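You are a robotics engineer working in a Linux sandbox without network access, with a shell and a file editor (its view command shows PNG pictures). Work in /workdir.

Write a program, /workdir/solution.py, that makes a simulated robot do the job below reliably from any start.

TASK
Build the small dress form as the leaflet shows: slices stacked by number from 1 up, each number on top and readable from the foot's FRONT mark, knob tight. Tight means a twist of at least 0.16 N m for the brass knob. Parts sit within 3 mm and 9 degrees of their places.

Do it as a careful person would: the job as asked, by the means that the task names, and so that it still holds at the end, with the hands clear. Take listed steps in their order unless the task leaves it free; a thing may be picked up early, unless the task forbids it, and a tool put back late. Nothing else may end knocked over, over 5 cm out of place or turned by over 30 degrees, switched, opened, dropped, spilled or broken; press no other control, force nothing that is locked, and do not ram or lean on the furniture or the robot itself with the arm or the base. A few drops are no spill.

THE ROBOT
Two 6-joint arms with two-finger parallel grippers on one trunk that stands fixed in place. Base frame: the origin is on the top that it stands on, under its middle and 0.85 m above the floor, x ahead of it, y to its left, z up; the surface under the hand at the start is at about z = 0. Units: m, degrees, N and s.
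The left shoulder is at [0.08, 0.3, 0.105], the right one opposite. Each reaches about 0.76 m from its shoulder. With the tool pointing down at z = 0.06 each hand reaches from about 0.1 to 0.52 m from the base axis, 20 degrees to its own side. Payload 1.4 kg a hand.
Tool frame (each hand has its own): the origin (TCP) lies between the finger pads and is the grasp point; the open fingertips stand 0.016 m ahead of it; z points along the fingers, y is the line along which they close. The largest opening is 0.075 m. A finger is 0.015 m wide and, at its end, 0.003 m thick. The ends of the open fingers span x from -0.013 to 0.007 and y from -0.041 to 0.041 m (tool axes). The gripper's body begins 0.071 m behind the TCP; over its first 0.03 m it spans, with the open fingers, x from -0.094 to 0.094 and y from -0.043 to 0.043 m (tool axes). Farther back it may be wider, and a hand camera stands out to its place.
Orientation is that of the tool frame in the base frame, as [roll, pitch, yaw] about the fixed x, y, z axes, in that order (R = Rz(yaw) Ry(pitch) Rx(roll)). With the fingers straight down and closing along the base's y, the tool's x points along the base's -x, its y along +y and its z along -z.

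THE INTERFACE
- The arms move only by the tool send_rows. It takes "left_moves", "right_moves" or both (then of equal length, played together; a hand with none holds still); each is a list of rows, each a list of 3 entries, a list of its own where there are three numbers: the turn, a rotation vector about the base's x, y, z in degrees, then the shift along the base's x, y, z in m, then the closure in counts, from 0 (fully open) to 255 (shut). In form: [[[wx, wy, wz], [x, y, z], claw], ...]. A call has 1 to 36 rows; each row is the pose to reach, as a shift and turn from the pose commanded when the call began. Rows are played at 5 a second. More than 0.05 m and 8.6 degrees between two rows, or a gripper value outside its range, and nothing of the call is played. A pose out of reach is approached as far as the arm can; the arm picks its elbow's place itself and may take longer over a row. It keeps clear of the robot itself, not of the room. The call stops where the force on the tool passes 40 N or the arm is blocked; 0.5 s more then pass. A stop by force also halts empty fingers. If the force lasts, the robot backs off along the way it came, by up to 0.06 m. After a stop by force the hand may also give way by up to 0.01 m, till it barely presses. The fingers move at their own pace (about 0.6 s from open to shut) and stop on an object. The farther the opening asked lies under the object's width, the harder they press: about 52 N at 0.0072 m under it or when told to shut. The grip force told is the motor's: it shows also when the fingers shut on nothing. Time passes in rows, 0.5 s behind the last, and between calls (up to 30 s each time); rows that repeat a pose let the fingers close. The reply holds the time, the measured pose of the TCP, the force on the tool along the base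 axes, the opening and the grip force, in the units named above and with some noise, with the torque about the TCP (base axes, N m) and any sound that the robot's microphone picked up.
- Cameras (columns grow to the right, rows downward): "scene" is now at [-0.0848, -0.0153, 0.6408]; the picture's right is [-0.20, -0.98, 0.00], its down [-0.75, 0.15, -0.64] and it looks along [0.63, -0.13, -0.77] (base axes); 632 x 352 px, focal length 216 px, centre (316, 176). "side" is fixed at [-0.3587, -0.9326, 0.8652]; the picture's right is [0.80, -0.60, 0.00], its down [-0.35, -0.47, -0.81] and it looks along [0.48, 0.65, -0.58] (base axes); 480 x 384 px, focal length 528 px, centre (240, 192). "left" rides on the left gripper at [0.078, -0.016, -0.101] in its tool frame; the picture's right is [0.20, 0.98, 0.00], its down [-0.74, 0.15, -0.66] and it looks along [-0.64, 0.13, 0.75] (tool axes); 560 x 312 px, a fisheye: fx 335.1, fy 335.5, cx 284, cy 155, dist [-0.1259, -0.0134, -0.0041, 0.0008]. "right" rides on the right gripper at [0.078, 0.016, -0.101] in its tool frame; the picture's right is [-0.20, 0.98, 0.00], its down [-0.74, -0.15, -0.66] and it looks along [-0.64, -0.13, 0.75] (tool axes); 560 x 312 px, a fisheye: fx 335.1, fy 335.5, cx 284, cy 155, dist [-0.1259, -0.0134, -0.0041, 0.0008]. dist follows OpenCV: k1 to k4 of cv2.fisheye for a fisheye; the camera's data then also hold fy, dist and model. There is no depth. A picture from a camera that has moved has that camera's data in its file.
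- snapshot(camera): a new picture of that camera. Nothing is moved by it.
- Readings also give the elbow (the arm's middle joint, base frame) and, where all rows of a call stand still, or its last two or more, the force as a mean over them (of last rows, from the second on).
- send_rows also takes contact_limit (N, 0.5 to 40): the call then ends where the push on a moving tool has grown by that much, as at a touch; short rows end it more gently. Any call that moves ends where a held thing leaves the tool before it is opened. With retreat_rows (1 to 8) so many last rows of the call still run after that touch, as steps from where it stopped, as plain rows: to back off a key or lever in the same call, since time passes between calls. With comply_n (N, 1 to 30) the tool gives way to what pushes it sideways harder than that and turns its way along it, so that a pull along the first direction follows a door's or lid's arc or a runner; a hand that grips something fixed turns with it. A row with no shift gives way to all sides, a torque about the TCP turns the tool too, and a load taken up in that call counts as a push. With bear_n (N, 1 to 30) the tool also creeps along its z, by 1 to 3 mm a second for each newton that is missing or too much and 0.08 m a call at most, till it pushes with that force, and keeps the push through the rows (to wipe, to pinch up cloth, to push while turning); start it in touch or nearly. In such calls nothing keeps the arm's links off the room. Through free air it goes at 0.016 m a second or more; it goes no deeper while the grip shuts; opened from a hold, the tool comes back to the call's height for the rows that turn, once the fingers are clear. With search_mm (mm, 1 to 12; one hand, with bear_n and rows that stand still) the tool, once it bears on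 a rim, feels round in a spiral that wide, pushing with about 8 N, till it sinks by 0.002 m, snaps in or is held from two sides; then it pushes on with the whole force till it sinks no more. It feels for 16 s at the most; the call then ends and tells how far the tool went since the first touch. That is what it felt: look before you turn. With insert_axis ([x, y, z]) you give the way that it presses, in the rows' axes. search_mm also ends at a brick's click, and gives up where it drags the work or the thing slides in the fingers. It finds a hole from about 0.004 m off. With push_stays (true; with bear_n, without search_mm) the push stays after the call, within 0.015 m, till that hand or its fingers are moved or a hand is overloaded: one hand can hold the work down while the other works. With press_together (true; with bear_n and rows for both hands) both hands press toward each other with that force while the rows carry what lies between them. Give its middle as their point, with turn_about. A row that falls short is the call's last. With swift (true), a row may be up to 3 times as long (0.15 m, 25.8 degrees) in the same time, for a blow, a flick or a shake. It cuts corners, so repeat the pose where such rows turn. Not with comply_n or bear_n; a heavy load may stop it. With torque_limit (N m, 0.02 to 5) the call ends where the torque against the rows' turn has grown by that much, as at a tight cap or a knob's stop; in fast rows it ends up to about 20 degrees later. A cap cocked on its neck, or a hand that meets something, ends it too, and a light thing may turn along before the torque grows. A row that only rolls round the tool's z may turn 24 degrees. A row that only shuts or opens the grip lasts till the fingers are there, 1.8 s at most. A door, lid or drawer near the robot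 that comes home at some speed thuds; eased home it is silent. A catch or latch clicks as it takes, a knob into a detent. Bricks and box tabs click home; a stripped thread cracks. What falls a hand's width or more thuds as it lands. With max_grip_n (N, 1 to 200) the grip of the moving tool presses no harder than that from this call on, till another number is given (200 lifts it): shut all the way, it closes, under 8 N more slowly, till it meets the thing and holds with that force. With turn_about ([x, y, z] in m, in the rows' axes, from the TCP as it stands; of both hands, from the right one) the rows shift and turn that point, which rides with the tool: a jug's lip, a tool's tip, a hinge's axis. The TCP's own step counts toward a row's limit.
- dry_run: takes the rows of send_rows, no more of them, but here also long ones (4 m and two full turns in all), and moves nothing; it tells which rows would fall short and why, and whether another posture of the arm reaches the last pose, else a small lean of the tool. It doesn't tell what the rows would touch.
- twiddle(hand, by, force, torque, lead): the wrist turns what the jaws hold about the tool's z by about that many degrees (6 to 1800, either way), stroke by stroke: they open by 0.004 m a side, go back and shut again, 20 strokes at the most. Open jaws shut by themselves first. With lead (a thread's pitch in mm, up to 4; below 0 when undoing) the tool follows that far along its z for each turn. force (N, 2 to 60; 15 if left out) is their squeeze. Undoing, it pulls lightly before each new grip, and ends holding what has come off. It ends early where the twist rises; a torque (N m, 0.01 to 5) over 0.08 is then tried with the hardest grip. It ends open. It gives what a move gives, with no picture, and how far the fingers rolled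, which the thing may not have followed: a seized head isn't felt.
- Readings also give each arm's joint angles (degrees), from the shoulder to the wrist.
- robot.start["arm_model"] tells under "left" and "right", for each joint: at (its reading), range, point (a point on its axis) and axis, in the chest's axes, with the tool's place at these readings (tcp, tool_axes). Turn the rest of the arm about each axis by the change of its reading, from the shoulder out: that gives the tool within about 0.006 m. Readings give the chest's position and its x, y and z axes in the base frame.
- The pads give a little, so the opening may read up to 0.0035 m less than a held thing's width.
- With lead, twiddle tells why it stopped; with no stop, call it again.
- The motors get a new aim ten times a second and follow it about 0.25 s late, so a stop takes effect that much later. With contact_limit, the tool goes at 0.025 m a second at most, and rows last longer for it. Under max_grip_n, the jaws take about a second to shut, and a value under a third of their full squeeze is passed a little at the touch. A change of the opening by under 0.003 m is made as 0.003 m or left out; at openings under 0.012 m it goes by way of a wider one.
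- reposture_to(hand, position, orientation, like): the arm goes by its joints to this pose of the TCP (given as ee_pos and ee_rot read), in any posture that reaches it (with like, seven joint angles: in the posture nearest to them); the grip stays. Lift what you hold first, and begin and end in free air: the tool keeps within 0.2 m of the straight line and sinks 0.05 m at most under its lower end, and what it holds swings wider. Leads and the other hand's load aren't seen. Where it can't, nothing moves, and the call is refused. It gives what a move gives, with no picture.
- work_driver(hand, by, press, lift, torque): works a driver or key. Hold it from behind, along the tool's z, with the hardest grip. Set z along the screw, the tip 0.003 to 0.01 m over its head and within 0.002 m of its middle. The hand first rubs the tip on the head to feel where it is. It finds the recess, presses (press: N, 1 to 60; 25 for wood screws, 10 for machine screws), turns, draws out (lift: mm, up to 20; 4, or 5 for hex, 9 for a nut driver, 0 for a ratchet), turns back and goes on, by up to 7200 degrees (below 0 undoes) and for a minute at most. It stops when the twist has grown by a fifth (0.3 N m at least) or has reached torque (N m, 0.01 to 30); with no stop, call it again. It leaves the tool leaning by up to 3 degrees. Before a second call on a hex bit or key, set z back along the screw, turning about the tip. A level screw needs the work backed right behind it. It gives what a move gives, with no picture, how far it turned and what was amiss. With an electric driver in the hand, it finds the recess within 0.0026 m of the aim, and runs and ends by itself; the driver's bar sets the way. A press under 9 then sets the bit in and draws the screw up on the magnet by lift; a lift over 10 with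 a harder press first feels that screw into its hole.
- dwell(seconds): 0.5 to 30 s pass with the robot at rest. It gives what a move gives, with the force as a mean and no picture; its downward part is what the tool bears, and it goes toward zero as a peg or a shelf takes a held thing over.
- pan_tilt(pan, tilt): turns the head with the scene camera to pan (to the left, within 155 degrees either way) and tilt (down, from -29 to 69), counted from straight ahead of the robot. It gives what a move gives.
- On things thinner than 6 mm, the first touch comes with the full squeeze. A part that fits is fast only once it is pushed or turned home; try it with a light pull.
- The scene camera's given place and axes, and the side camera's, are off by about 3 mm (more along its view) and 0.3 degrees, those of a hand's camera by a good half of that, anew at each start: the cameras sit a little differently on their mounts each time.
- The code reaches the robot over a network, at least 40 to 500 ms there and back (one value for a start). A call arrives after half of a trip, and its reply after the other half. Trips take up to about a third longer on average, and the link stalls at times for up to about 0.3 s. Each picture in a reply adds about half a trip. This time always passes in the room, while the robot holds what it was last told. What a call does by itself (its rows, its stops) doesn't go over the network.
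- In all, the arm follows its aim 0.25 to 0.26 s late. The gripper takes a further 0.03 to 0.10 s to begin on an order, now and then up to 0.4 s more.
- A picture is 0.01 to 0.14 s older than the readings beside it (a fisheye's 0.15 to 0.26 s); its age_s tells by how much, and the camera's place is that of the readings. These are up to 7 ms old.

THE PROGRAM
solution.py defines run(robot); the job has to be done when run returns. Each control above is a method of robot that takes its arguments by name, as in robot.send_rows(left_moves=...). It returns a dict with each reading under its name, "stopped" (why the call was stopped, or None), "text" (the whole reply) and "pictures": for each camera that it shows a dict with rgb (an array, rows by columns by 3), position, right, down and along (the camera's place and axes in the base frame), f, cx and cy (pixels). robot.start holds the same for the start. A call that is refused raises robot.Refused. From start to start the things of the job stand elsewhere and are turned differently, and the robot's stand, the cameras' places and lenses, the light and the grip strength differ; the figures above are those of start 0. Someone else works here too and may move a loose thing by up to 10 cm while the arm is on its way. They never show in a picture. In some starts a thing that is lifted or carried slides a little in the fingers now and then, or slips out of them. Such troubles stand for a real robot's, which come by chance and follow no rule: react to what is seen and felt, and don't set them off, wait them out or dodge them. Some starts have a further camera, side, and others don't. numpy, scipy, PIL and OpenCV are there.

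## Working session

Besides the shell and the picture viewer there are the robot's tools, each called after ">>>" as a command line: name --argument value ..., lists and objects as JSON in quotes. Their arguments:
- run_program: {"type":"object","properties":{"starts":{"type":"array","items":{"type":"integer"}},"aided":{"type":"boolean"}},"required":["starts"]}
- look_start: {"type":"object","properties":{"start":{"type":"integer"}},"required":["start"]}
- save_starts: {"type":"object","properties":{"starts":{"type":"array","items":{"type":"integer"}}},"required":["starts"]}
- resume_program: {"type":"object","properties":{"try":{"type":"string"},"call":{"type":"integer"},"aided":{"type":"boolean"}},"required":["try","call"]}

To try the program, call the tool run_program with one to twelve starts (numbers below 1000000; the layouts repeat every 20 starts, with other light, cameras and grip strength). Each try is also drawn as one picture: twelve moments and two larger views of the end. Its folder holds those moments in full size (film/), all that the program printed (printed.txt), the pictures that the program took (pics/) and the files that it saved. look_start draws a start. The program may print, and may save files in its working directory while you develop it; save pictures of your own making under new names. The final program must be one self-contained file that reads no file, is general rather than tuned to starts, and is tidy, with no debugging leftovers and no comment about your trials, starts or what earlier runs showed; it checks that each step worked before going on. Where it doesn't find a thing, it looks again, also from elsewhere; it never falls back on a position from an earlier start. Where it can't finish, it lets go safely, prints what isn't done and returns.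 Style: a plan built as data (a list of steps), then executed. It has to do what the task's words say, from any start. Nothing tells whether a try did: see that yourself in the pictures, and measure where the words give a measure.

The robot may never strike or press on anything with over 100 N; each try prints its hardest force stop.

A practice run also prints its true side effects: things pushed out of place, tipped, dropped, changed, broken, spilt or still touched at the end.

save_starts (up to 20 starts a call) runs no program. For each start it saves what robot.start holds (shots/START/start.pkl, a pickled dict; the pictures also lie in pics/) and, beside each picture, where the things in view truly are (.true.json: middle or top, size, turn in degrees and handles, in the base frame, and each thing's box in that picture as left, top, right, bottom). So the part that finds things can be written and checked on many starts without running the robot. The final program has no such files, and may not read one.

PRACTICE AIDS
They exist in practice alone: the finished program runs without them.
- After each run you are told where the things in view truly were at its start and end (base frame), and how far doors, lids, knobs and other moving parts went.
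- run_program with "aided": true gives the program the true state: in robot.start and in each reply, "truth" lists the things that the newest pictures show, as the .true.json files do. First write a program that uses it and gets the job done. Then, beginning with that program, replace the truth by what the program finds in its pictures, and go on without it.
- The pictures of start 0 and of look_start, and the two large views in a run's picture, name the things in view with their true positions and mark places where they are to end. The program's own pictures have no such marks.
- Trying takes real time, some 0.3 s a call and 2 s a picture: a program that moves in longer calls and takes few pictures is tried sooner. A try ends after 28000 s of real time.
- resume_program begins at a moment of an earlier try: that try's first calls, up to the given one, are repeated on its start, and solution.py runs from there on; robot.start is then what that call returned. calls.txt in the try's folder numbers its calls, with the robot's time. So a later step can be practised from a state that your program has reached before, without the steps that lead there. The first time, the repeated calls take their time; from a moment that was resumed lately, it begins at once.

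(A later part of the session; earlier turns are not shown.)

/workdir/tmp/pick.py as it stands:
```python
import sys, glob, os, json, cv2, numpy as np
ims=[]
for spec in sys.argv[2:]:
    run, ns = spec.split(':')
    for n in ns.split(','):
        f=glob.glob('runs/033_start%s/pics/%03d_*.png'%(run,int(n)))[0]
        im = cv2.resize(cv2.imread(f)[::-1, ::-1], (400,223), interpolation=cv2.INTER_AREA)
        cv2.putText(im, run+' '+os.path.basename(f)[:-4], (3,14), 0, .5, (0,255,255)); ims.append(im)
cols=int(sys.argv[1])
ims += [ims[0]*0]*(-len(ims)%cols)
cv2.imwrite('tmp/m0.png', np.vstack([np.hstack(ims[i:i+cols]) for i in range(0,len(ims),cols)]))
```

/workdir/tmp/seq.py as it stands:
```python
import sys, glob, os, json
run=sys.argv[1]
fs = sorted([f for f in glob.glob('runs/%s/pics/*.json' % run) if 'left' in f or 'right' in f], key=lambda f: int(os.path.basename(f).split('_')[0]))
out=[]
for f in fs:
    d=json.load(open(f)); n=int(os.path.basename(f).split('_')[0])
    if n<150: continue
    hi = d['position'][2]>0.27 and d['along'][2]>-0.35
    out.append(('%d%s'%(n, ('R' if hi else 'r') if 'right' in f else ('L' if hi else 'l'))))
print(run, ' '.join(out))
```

```bash
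cd /workdir; cmp solution.py tmp/final_033.py && echo same; python tmp/seq.py 034_start523; ls runs/034_start532/pics | grep png | tr '\n' ' '; tail -42 runs/034_start532/calls.txt | tr '\n' ';'
```

```text
same
034_start523 163l 165l 169l 171l 181L 189r 209r 212r 231r 239R 241R 244L 263r 268r 287r 295R 299R 301L 320l 324l 345r 352R 356R 358L 361R 363L 365R 367L 388r 392r 412l 428r 436R 440R 442L 444R 446L 463l 466l 484r 492R 494R 496L 499R 501L 518l 521l 538r 546R 548R 550L 552R 554L 569r 573r 590r 598R 600R 602L 604R 606L 622l 625l 644r 651R 653R 655L 658R 660L 675l 678l 695r 704R 706R 708L 712R 714L 730l 733l 752r 760R 763R 765L 769R 771L 789r 793r 808l 827r 836R 838R 840L 842R 844L 859l 862l 883r 890R 894R 896L 898R 900L 914r 917r 932r 941R 943R 945L 947R 949L 964l 967l 985r 992R 994R 996L 998R 1000L 1015l 1018l 1037r 1044R 1048R 1050L 1053R 1055L 1072r 1075r 1091r 1101R 1105R 1107L 1111R 1113L 1129r 1132r 1149l 1153l 1155l 1157l 1159l 1161l 1163l 1167l 1169l 1171l 1173l 1175l 1177l 1181r 1183r 1185r 1187r 1189r 1191r 1196l 1198l 1200l 1202l 1204l 1206l 1210r 1212r 1214r 1216r 1218r 1220r 1224l 1226l 1228l 1230l 1232l 1234l 1236l 1238l 1240l 1244r 1246r 1248r 1250r 1252r 1254r 1259l 1261l 1263l 1265l 1267l 1269l 1271l 1273l 1275l 1279r 1281r 1283r 1285r 1287r 1289r 1295l 1297l 1299l 1301l 1303l 1305l 1308l 1310l 1312l 1317l 1332l 1334l 1336l 1338l 1340l 1342l 1344l 1346l 1348l 1352l 1368l 1371l 1373l 1375l 1377l 1379l 1381l 1385l 1387l 1389l 1393l 1412l 1414l 1416l 1418l 1420l 1422l 1424l 1426l 1428l 1432l 1448l 1452l 1454l 1456l 1458l 1460l 1462l 1465l 1467l 1469l 1473l 1485l 1502l 1504l 1506l 1508l 1510l 1512l 1516r 1518r 1520r 1524l 1526l 1528l 1530l 1532l 1534l 1538r 1540r 1542r 1545r 1547r 1549r 1551r 1553r 1555r 1557r 1559r 1561r 1565l 1567l 1569l 1571l 1573l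 1575l 1580r 1582r 1584r 1586r 1588r 1590r 1594l 1596l 1598l 1600l 1602l 1604l 1606l 1608l 1610l 1613l 1615l 1617l 1619l 1621l 1623l 1625l 1627l 1629l 1633r 1635r 1637r 1639r 1641r 1643r 1647r 1649r 1651r 1653r 1655r 1657r 1664l 1666l 1668l 1670l 1672l 1674l 1677r 1679r 1681r 1686l 1688l 1690l 1692l 1694l 1696l 1700r 1702r 1704r 1706r 1708r 1710r 1714l 1716l 1718l 1720l 1722l 1724l 1729r 1731r 1733r 1735r 1737r 1739r 1743l 1745l 1747l 1749l 1751l 1753l 1755l 1757l 1759l 1762l 1764l 1766l 1768l 1770l 1772l 1776r 1778r 1780r 1782r 1784r 1786r 1790r 1792r 1794r 1796r 1798r 1800r 1806l 1808l 1810l 1812l 1814l 1817l 1820r 1822r 1824r 1830l 1832l 1834l 1836l 1838l 1840l 1843r 1845r 1847r 1851r 1853r 1855r 1857r 1859r 1861r 1863r 1865r 1867r 1872l 1874l 1876l 1878l 1880l 1882l 1886r 1889r 1891r 1893r 1895r 1897r 1901l 1903l 1905l 1907l 1909l 1911l 1914l 1916l 1918l 1920l 1922l 1924l 1926l 1928l 1930l 1934r 1936r 1938r 1940r 1942r 1944r 1947r 1949r 1951r 1953r 1955r 1957r 1964l 1966l 1968l 1970l 1972l 1974l 1977r 1979r 1982r 1987l 1989l 1991l 1993l 1995l 1997l 1999l 2001l 2003l 2007r 2009r 2011r 2013r 2015r 2017r 2019r 2021r 2023r 2028l 2030l 2032l 2034l 2036l 2038l 2042r 2044r 2046r 2048r 2050r 2052r 2056l 2058l 2060l 2062l 2064l 2066l 2068l 2070l 2072l 2075l 2077l 2080l 2082l 2084l 2086l 2088l 2090l 2092l 2096r 2098r 2100r 2102r 2104r 2106r 2109r 2111r 2113r 2115r 2117r 2119r 2126l 2128l 2130l 2132l 2134l 2136l 2139r 2141r 2143r 2147l 2149l 2151l 2153l 2155l 2157l 2161r 2163r 2165r 2167r 2169r 2171r 2174r 2176r 2178r 2182l 2184l 2186l 2188l 2190l 2192l 2196r 2198r 2200r 2202r 2204r 2206r 2210l 2212l 2214l 2216l 2218l 2220l 2222l 2224l 2226l 2230l 2232l 2234l 2236l 2238l 2240l 2244r 2246r 2248r 2250r 2252r 2254r 2257r 2259r 2261r 2263r 2265r 2267r
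000_left.png 000_right.png 000_scene.png 000_side.png 005_right.png 007_right.png 010_right.png 012_right.png 015_right.png 017_right.png 020_right.png 022_right.png 025_right.png 027_right.png 030_right.png 032_right.png 035_right.png 037_right.png 040_right.png 042_right.png 045_right.png 047_right.png 050_right.png 052_right.png 055_right.png 057_right.png 060_right.png 062_right.png 065_right.png 067_right.png 070_right.png 072_right.png 078_left.png 080_left.png 082_left.png 085_left.png 088_left.png 090_left.png 092_left.png 095_left.png 097_left.png 100_left.png 102_left.png 104_left.png 107_left.png 109_left.png 111_left.png 114_left.png 116_left.png 118_left.png 121_left.png 123_left.png 125_left.png 128_left.png 130_left.png 132_left.png 134_left.png 137_left.png 139_left.png 141_left.png 146_right.png 150_right.png 152_right.png 112 217.1 s snapshot;113 220.2 s send_rows;114 220.4 s snapshot;115 223.0 s send_rows;116 223.3 s snapshot;117 233.7 s send_rows;118 235.0 s send_rows;119 238.4 s send_rows;120 238.7 s snapshot;121 244.6 s send_rows;122 247.2 s send_rows;123 247.4 s snapshot;124 254.9 s send_rows;125 255.2 s snapshot;126 261.7 s send_rows;127 263.7 s send_rows;128 265.9 s send_rows;129 267.8 s send_rows;130 270.6 s send_rows;131 272.0 s send_rows;132 273.4 s send_rows;133 274.7 s send_rows;134 276.1 s send_rows;135 277.5 s send_rows;136 278.9 s send_rows;137 280.2 s send_rows;138 281.6 s send_rows;139 287.7 s send_rows;140 293.9 s send_rows;141 298.4 s send_rows;142 303.0 s send_rows;143 305.8 s send_rows;144 308.4 s send_rows;145 310.9 s send_rows;146 313.5 s send_rows;147 316.1 s send_rows;148 317.4 s send_rows;149 319.2 s send_rows;150 321.6 s send_rows;151 323.0 s send_rows;152 324.4 s send_rows;153 327.9 s send_rows;
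```

View /workdir/runs/034_start523/film.png

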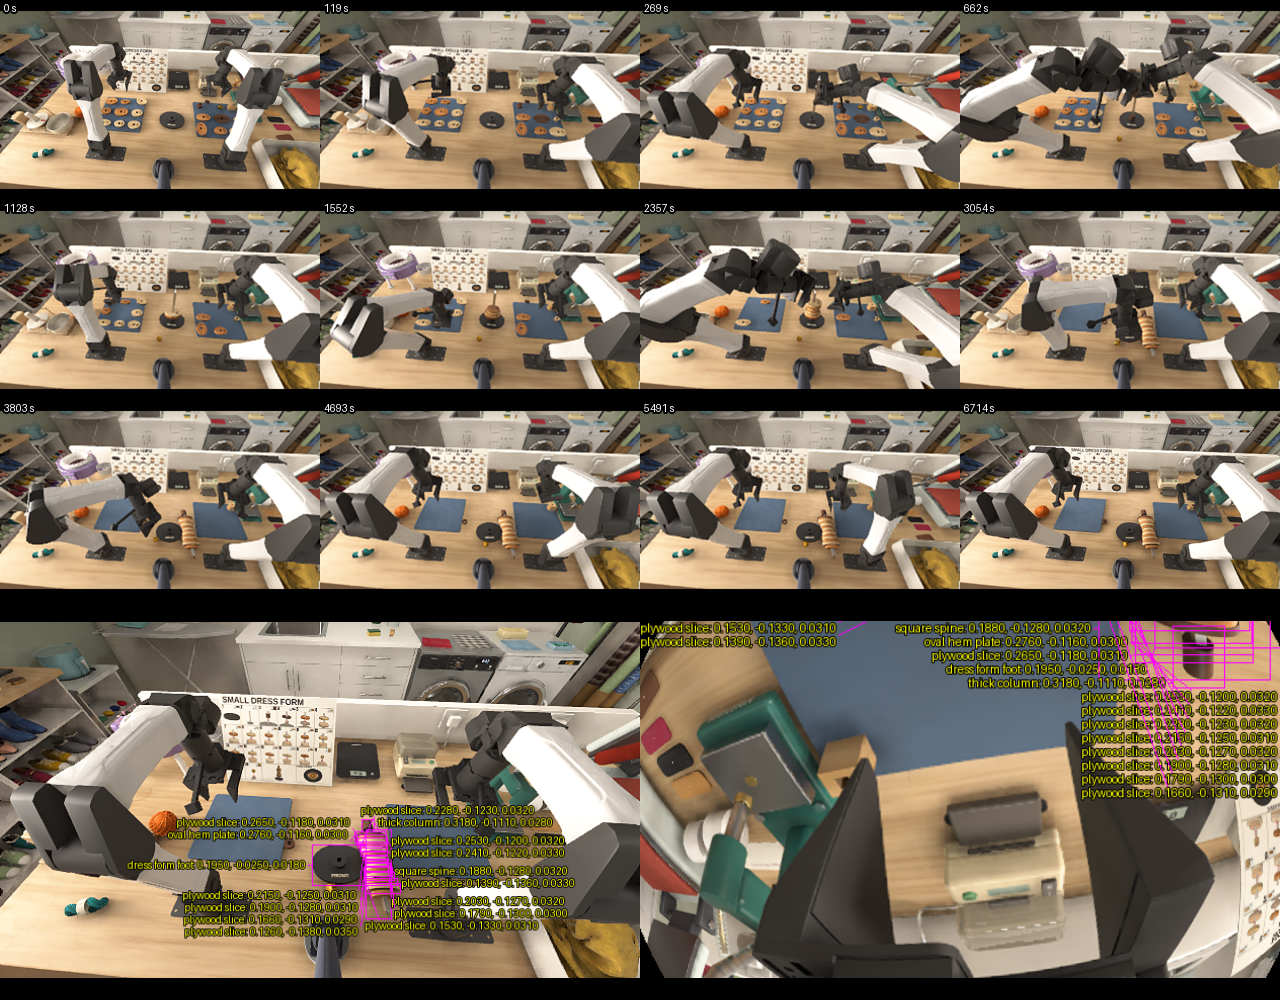

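View /workdir/runs/034_start532/film.png

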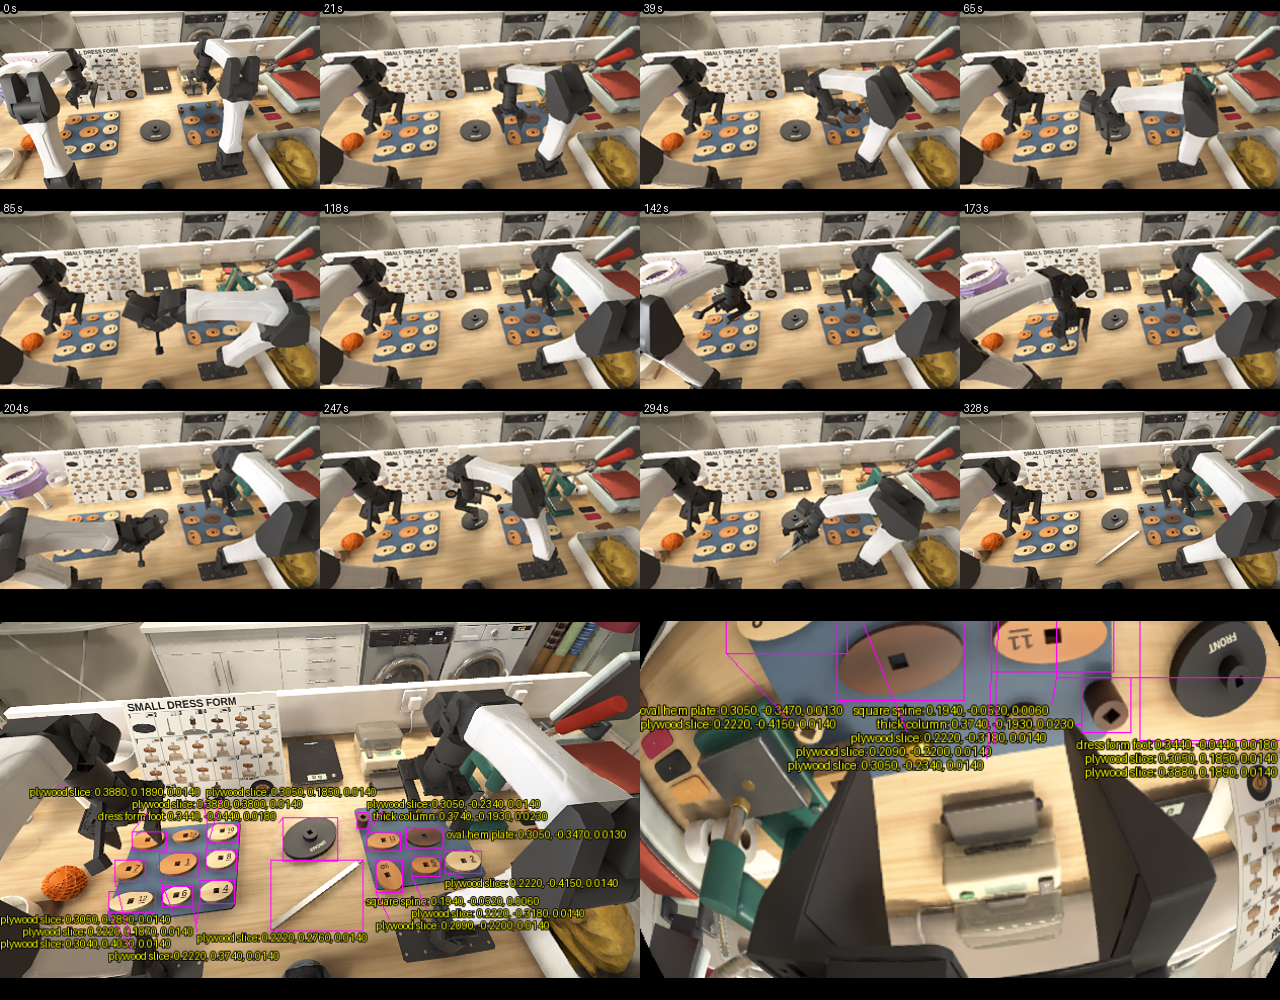

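```bash
cd /workdir; sed -i 's/033_start%s/%s_start%s/; s/%(run,int(n))/%(os.environ.get("RUN","034"),run,int(n))/' tmp/pick.py; python tmp/pick.py 4 523:1072,1075,1091,1101,1113,1129,1132,1149,1153,1155,1157,1159 532:55,57,60,62,65,67,70,72,114,116,146,150; awk '$2>2750 && $2<3100' runs/034_start523/calls.txt | tr '\n' ';'; ls runs/034_start523/film
```

```text
976 2754.0 s send_rows;977 2754.1 s snapshot;978 2760.2 s send_rows;979 2760.2 s snapshot;980 2765.6 s send_rows;981 2770.0 s send_rows;982 2770.1 s snapshot;983 2771.3 s send_rows;984 2771.4 s snapshot;985 2774.8 s send_rows;986 2777.4 s send_rows;987 2780.0 s send_rows;988 2784.0 s send_rows;989 2787.4 s send_rows;990 2789.8 s send_rows;991 2793.0 s send_rows;992 2795.6 s send_rows;993 2798.6 s send_rows;994 2799.8 s send_rows;995 2801.2 s send_rows;996 2803.6 s send_rows;997 2808.3 s send_rows;998 2809.7 s send_rows;999 2815.1 s send_rows;1000 2819.5 s send_rows;1001 2819.6 s snapshot;1002 2822.3 s send_rows;1003 2830.0 s send_rows;1004 2830.1 s snapshot;1005 2831.6 s send_rows;1006 2833.2 s send_rows;1007 2839.4 s send_rows;1008 2843.8 s send_rows;1009 2845.4 s send_rows;1010 2847.4 s send_rows;1011 2856.0 s send_rows;1012 2861.8 s send_rows;1013 2866.2 s send_rows;1014 2869.4 s send_rows;1015 2870.6 s send_rows;1016 2872.0 s send_rows;1017 2874.0 s send_rows;1018 2875.4 s send_rows;1019 2882.1 s send_rows;1020 2882.2 s snapshot;1021 2883.7 s send_rows;1022 2887.9 s send_rows;1023 2894.1 s send_rows;1024 2898.5 s send_rows;1025 2900.1 s send_rows;1026 2902.1 s send_rows;1027 2906.8 s send_rows;1028 2911.4 s send_rows;1029 2911.5 s snapshot;1030 2916.5 s send_rows;1031 2920.9 s send_rows;1032 2925.4 s send_rows;1033 2925.4 s snapshot;1034 2930.5 s send_rows;1035 2930.6 s snapshot;1036 2935.9 s send_rows;1037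 2940.3 s send_rows;1038 2944.7 s send_rows;1039 2944.8 s snapshot;1040 2946.2 s send_rows;1041 2946.2 s snapshot;1042 2949.8 s send_rows;1043 2952.4 s send_rows;1044 2955.0 s send_rows;1045 2959.0 s send_rows;1046 2962.4 s send_rows;1047 2964.8 s send_rows;1048 2968.2 s send_rows;1049 2970.8 s send_rows;1050 2974.1 s send_rows;1051 2975.3 s send_rows;1052 2976.7 s send_rows;1053 2979.1 s send_rows;1054 2983.7 s send_rows;1055 2985.1 s send_rows;1056 2990.5 s send_rows;1057 2990.6 s snapshot;1058 2992.8 s send_rows;1059 2999.8 s send_rows;1060 2999.9 s snapshot;1061 3001.3 s send_rows;1062 3004.2 s send_rows;1063 3010.4 s send_rows;1064 3014.8 s send_rows;1065 3016.3 s send_rows;1066 3018.3 s send_rows;1067 3024.3 s send_rows;1068 3030.1 s send_rows;1069 3032.1 s send_rows;1070 3033.3 s send_rows;1071 3034.6 s send_rows;1072 3036.2 s send_rows;1073 3041.3 s send_rows;1074 3045.5 s send_rows;1075 3046.9 s send_rows;1076 3052.3 s send_rows;1077 3052.4 s snapshot;1078 3053.6 s send_rows;1079 3058.1 s send_rows;1080 3058.2 s snapshot;1081 3060.2 s send_rows;1082 3060.3 s snapshot;1083 3064.3 s send_rows;1084 3064.4 s snapshot;1085 3066.7 s send_rows;1086 3066.7 s snapshot;1087 3070.4 s send_rows;1088 3070.4 s snapshot;1089 3072.5 s send_rows;1090 3072.6 s snapshot;00_0s.png
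01_119s.png
02_269s.png
03_662s.png
04_1128s.png
05_1552s.png
06_2357s.png
07_3054s.png
08_3803s.png
09_4693s.png
10_5491s.png
11_6714s.png
```

View /workdir/tmp/m0.png

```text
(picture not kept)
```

```bash
cd /workdir; sed -n 255,400p src/60_handling.py; sed -n 1,145p src/70_building.py
```

```text
        the grasp and the thing as it would then lie."""
        merits, (picks, turns), (at, axes) = self.grasps(arm, thing)
        options = []
        for miss in np.arange(0, 360, 15.0):
            R, off = yawed(yaw + miss), abs(wrap(miss, thing.period()))
            putting = self.room_over(arm, thing, p + at @ R.T, R @ axes, p[2] - thing.size[2])
            total = merits + np.minimum(putting - 0.005, 0) - 0.006 * (off > 0) - 4e-5 * off
            options.append((total.max(), (picks[np.argmax(total)], turns[np.argmax(total)]), thing.at(p, R)))
        return max(options, key=lambda option: option[0])

    def stand_up(self, name):
        """Take a fallen part and set it on its end; if the hand cannot tilt it so far, lay it down at a handier place."""
        thing = self.things[name]
        arm = self.arm_for(thing.p)
        self.park(self.other(arm))
        merits, (picks, turns), _ = self.grasps(arm, thing)
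        lean = lean_of(turns[0][2])
        note("stand up", name, "merit %.1f lean %.0f" % (merits[0] * 1e3, lean), thing.middle() * 1e3, thing.R[:, 2])
        if not thing.tall() or merits[0] < -0.015 or len(self.blocked) > 1:
            return self.nudge(name)
        if self.relook(arm, name, heading_of(thing.R @ turns[0])):
            self.take(arm, self.things[name], (picks[0], turns[0]))
            upright = thing.upright_at(lean)
            stands = abs(upright - np.clip(upright, *LOW_LEANS)) < RIGHTS_ITSELF
            self.shed(arm, np.clip(upright if stands else lean - 90 * np.sign(lean), *LOW_LEANS))

    def nudge(self, name):
        """Push a thing that cannot be taken toward free room: not uphill if it leans, and end on if it has fallen."""
        thing = self.things[name]
        arm = self.arm_for(thing.p)
        self.park(self.other(arm))
        arm.grip(0.012)
        way, heading, lean = combinations(np.arange(0, 360, 20), np.arange(0, 360, 30), [0, 25, 42, -20])
        push, R = ahead(way), tool(heading, lean)
        own = push @ thing.R
        extent = np.linalg.norm(own[:, :2] * thing.size[:2], axis=1) / 2 + np.abs(own[:, 2]) * thing.size[2] / 2
        start = thing.middle() - (extent[:, None] + 0.015) * push - 0.016 * R[..., 2] + (0.007 * np.abs(R[:, 2:, 0]) - 0.002) * UP
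        gaps = np.min([self.room_at(arm, p, R, but=[name], floor=-1)[1]
                       for p in (start + RISE * UP, start, start + PUSH / 2 * push, start + PUSH * push)], 0)
        room = self.gaps(thing.middle() * [1, 1, 0] + (PUSH - 0.01) * push + MAT * UP, [name]) - extent
        allowed = (np.abs(own[:, 2]) > 0.7 if thing.fallen() else own[:, 2] > -0.1) & ((R[..., 2] * push).sum(1) > -0.1)
        best = np.argmax(np.minimum(gaps, 0.006) + 0.3 * np.minimum(room, 0.03) + 0.002 * self.chance.random(len(way)) + allowed)
        note("nudge", name, arm.name, way[best], heading[best], lean[best], "gap %.1f room %.1f along %.2f" % (gaps[best] * 1e3, room[best] * 1e3, own[best, 2]))
        self.lost[name], self.blocked = self.things[name].p, []
        if gaps[best] < -0.012:
            del self.things[name]
            raise Trouble("no way to get at the %s" % name)
        self.reach(arm, start[best] + RISE * UP, R[best])
        for p, step in ((start[best], 0.008), (start[best] + PUSH * push[best], 0.004)):
            arm.way_out = p + RISE * UP, R[best]
            arm.move(p, R[best], step)
        self.back_off(arm)
        self.search(name)

    def spare_places(self, thing):
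        """Free places for a thing's top on its side of the bench, the nearest first."""
        places = SPARE_PLACES * [1, self.arm_for(thing.p).side, 1]
        free = self.gaps(places * [1, 1, 0], [thing.name]) - thing.size[0] / 2
        return sorted(places[free >= min(0.01, free.max())] + thing.size[2] * UP, key=lambda place: np.linalg.norm(place - thing.p))

    def pulls_out(self, arm, name):
        """If a part is hemmed in or leans steeply, take it by its wall and set it down at a free place; gives whether it was."""
        thing = self.things[name]
        self.park(self.other(arm))
        plain = self.grasps(arm, thing)[0][0]
        if not thing.round():
            plain -= 0.015 * (len(self.blocked) + (thing.tilt() > 20))
        if plain > (0.0025 if thing.round() else -0.006) or not thing.walls():
            return False
        options = [self.transfer(arm, wall, self.spare_places(thing)[0], yaw_of(wall.R)) for wall in thing.walls()]
        side = np.argmax([merit for merit, _, _ in options])
        merit, grasp, goal = options[side]
        note("pull out", name, "plain %.1f" % (plain * 1e3), [float(round(o[0] * 1e3, 1)) for o in options], wrap(heading_of(thing.walls()[side].R @ grasp[1])))
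        if merit < max(plain + 0.003, -0.012):
            return False
        if self.relook(arm, name, heading_of(thing.walls()[side].R @ grasp[1])):
            self.take(arm, self.things[name].walls()[side], grasp)
            self.put(arm, goal)
            self.search(name)
        return True

    def carry(self, name, p, yaw):
        """Move a thing to p with whichever arm suits, turning it toward yaw; from an awkward place, to a better one first."""
        thing, near = self.things[name], self.arm_for(self.things[name].p)
        if len(self.blocked) > 2:
            return self.nudge(name)
        if self.pulls_out(near, name):
            return
        options = []
        for arm, place, cost in [(near, p, 0), (self.other(near), p, 0), *[(near, place, 0.008) for place in self.spare_places(thing)[:4]]]:
            self.park(self.other(arm))
            merit, grasp, goal = self.transfer(arm, thing, place, yaw)
            options.append((merit - cost, arm, grasp, goal))
            if merit > -0.012:
                break
        merit, arm, grasp, goal = max(options, key=lambda option: option[0])
        if merit < -0.03 or merit < -0.012 and self.blocked:
            return self.nudge(name)
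        heading = heading_of(thing.R @ grasp[1])
        note("carry", name, arm.name, "merit %.1f" % (merit * 1e3), "heading %.0f" % wrap(heading), "lean %.0f" % -np.degrees(np.arcsin((self.things[name].R @ grasp[1])[2, 0])), "roll %.0f" % np.degrees(np.arcsin((self.things[name].R @ grasp[1])[2, 1])), "to yaw %.0f" % yaw_of(goal.R))
        if self.relook(arm, name, heading):
            self.take(arm, self.things[name], grasp)
            self.put(arm, goal)


# ---------------------------------------------------------------- building the dress form

SOCKET = 0.028          # depth of the foot's socket
PLAY_ON_STUD = 0.0035   # of a part's hole
LEAN = 57.0             # of a hand that threads: its body then passes beside the spine
KNOB_GRASP = np.array(52.0), 0.017      # lean and depth
STROKE = 80.0           # degrees that the wrist can turn the knob in one go
MOST_TURNS = 11         # after which the knob cannot have caught the thread
SEATED = 0.1            # N m by which the twist grows when the knob meets the cap
TIGHT = 0.22            # N m to which it is then tightened
DRAG = 0.13             # N m of the joints' friction that show in the reading
PRESS = 9.0             # N with which the foot is held down meanwhile
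TIPS = np.array([0.005, 0.0, 0.016])    # where the fingers touch it, in tool axes
DIPS = np.array([[-1.5, -1.5, 0], [-3, -3, -1], [0, 0, -1], [1, -3, 0], [-3, 1, 0], [2, 2, 0]])     # mm, tried in turn
STAGES = np.array([[x, y, 0] for x in (0.15, 0.165, 0.41) for y in (0.03, 0.06, 0.0, 0.09, -0.04)])


class Builder(Bench):
    """The steps of the job. The right hand does all the work on the spine.

    A part taken from above cannot pass down the tall spine. So each is first laid on the knob, which
    serves as a stand until its own turn comes, and is then taken again with a leaning hand.
    """

    def __init__(self, bot):
        super().__init__(bot)
        self.hand, self.stacked = bot.right, []
        self.offsets = [np.zeros(3)]        # from where the right hand holds parts to where the left camera sees them

    def heading(self):
        """The way along the foot in which the hand points when it works on the spine."""
        return 60 + wrap(yaw_of(self.things["foot"].R) - 60, 180)

    def grasp_heading(self, part):
        """The way in a part's own axes in which the hand points when it threads it; round parts leave it the roomier side."""
        return self.heading() - yaw_of(self.things["foot"].R) - 15 * part.round()

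    def lose_spine(self, p):
        """Keep well clear of where the spine stood until it has been seen again."""
        self.unknown = [[*p[:2], 0.04, p[2] + STUD]]

    def draw_spine(self):
        """Take the spine out of its block."""
        arm = self.hand
        if "spine" not in self.things:
            self.survey(arm.name)
        if "spine" not in self.things:
            raise Trouble("the spine was not found")
        self.relook(arm, "foot", self.heading() - 45)
        spine = self.things["spine"]
        azimuth = arm.true.azimuth(spine.p)
        heading = azimuth + wrap(yaw_of(self.things["block"].R) - azimuth, 90)
        p, R = spine.bottom() + 0.102 * UP - 0.008 * ahead(heading), tool(heading, 62.0)
        self.reach(arm, p - 0.07 * ahead(heading), R)
        seen = locate(spine, arm.look(), [0.002, 0.002, 0, 0.003, 0.003, 0], ups=[0])
        note("sight", "%.2f" % seen.support, (seen.p - spine.p) * 1e3, thing=seen)
        if seen.support < 0.5:
            self.lose_spine(self.things.pop("spine").p)
            raise Trouble("the spine has gone from its place")
        self.things["spine"] = spine.at(seen.p, yawed(heading))
        arm.way_out, p = arm.pose(), p + seen.p - spine.p
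        arm.move(p, R, step=0.012, settle=True)
        self.grip(arm, self.things["spine"])
        arm.held.bare = spine.size[2]
        for rise, step in ((0.018, 0.004), (0.036, 0.005), (0.11, 0.01)):
            arm.move(p + rise * UP, R, step)
            note("   drawn", (arm.pose()[0] - p - rise * UP) * 1e3, self.bot.reading["right_force"])
            if rise < 0.04 and (p - arm.pose()[0])[2] + rise > 0.01:
                arm.move(p, R, step)
                self.lose_spine(self.release(arm).p)
                raise Trouble("the spine jams in its block")
        arm.way_out = None

    def watch_end(self):
        """Let the left camera tell how the held spine stands over the socket; gives whether that was no news."""
        foot, spine = self.things["foot"], self.hand.carried()
        views = [self.peer(self.bot.left, foot.p + 0.02 * UP, heading, [20, 35, 5]) for heading in (-45, -125)]
        pairs = [(locate(foot, view, [0.003, 0.003, 0.003, 0, 0, 0.02]),
                  locate(spine, view, [0.004, 0.004, 0.003, 0.04, 0.04, 0.02], ups=range(-42, 16, 3))) for view in views]
        if max(hole.support for hole, _ in pairs) < 0.6:
            self.lost["foot"] = self.things.pop("foot").p
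            raise Trouble("the foot has gone from its place")
        end, top = (foot.p + triangulated(views, foot.p, [seen.bottom() + up * seen.R[:, 2] - hole.p for hole, seen in pairs])
                    for up in (0, 0.08))
        axes = turn(np.cross(spine.R[:, 2], unit(top - end))) @ spine.R
        self.hand.hold(spine.at(end + spine.size[2] * axes[:, 2], axes))
        note("watch", ["%.2f %.2f" % (a.support, b.support) for a, b in pairs], "end", (end - spine.bottom()) * 1e3, "turn", np.degrees(rotvec(axes @ spine.R.T)), thing=self.hand.carried())
        return np.linalg.norm(end - spine.bottom()) < 0.005 and min(seen.support for _, seen in pairs) > 0.6

    def sees_planted(self, spine):
        """Whether the top of the held spine is as low as it is when the spine stands on the socket's floor."""
        view = self.peer(self.bot.left, spine.p, -30, [55, 62])
        self.park(self.bot.left)
        seen = locate(spine.topmost(), view, [0.003, 0.003, 0.003, 0.02, 0.02, 0.03], ups=range(-6, 34, 3))
        note("planted", "%.2f" % seen.support, (seen.p - spine.p) * 1e3, thing=seen)
        return seen.support > 0.6 and seen.p[2] - spine.p[2] < SOCKET / 2

    def plant(self):
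        """Tilt the spine so that a corner dips into the foot's socket, slide that to the socket's corner and right it."""
        arm = self.hand
        if "spine" in self.fixed:
            return
        if "foot" not in self.things:
            self.search("foot")
        if arm.held is None:
            self.draw_spine()
        socket, axes = self.things["foot"].p, yawed(self.heading())
        planted = SPINE.at(socket + (SPINE.size[2] - SOCKET) * UP, axes)

        def pose(bottom, tilt=0.0):
            R = axes @ turn(np.radians(tilt) * np.array([-1, 1, 0]))
            return arm.holding(socket + axes @ bottom / 1e3 + arm.held.size[2] * R[:, 2], R)

        def depth():
            return socket[2] - arm.carried().bottom()[2]

        self.park(self.bot.left)
        self.reach(arm, *pose([0, 0, 60]))
        for offset in DIPS:
            for height in (50, 15, 15, 15, 15):
                arm.way_out = pose([0, 0, 60])
                arm.move(*pose([0, 0, height]), step=0.01, settle=True)
                if self.watch_end() and height < 50:
                    break
            else:
                raise Trouble("the spine's end was not seen over the socket")
            self.park(self.bot.left)
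            end, push = arm.held.bottom(), axes @ [0.5, 0.5, -0.5]
            arm.move(*pose(offset + [-2.5, -2.5, 7], 8), step=0.01, settle=True)
            arm.bear(arm.line(*pose(offset + [-2.5, -2.5, -3], 8), 0.001))
            note("   dip", (arm.carried().bottom() - socket) @ axes * 1e3)
            arm.bear(arm.line(*pose(offset + [4, 4, -4], 8), 0.0005), push, end, linger=0)
            note("   slid", (arm.carried().bottom() - socket) @ axes * 1e3)
            arm.bear(arm.line(*pose(offset + [2, 2, -10]), 0.002), push, end)
            note("insert", offset, (arm.carried().bottom() - socket) @ axes * 1e3)
            if depth() > 0.005:
                arm.bear(arm.line(*pose(offset + [1, 1, -SOCKET * 1e3]), 0.001), -0.5 * UP, end)
                note("   depth %.1f" % (depth() * 1e3))
                if depth() > 0.02 and self.sees_planted(planted):
                    break
            arm.bear(arm.line(*pose(offset + [0, 0, 15]), 0.002))
        else:
            raise Trouble("the spine did not go into the socket")
```

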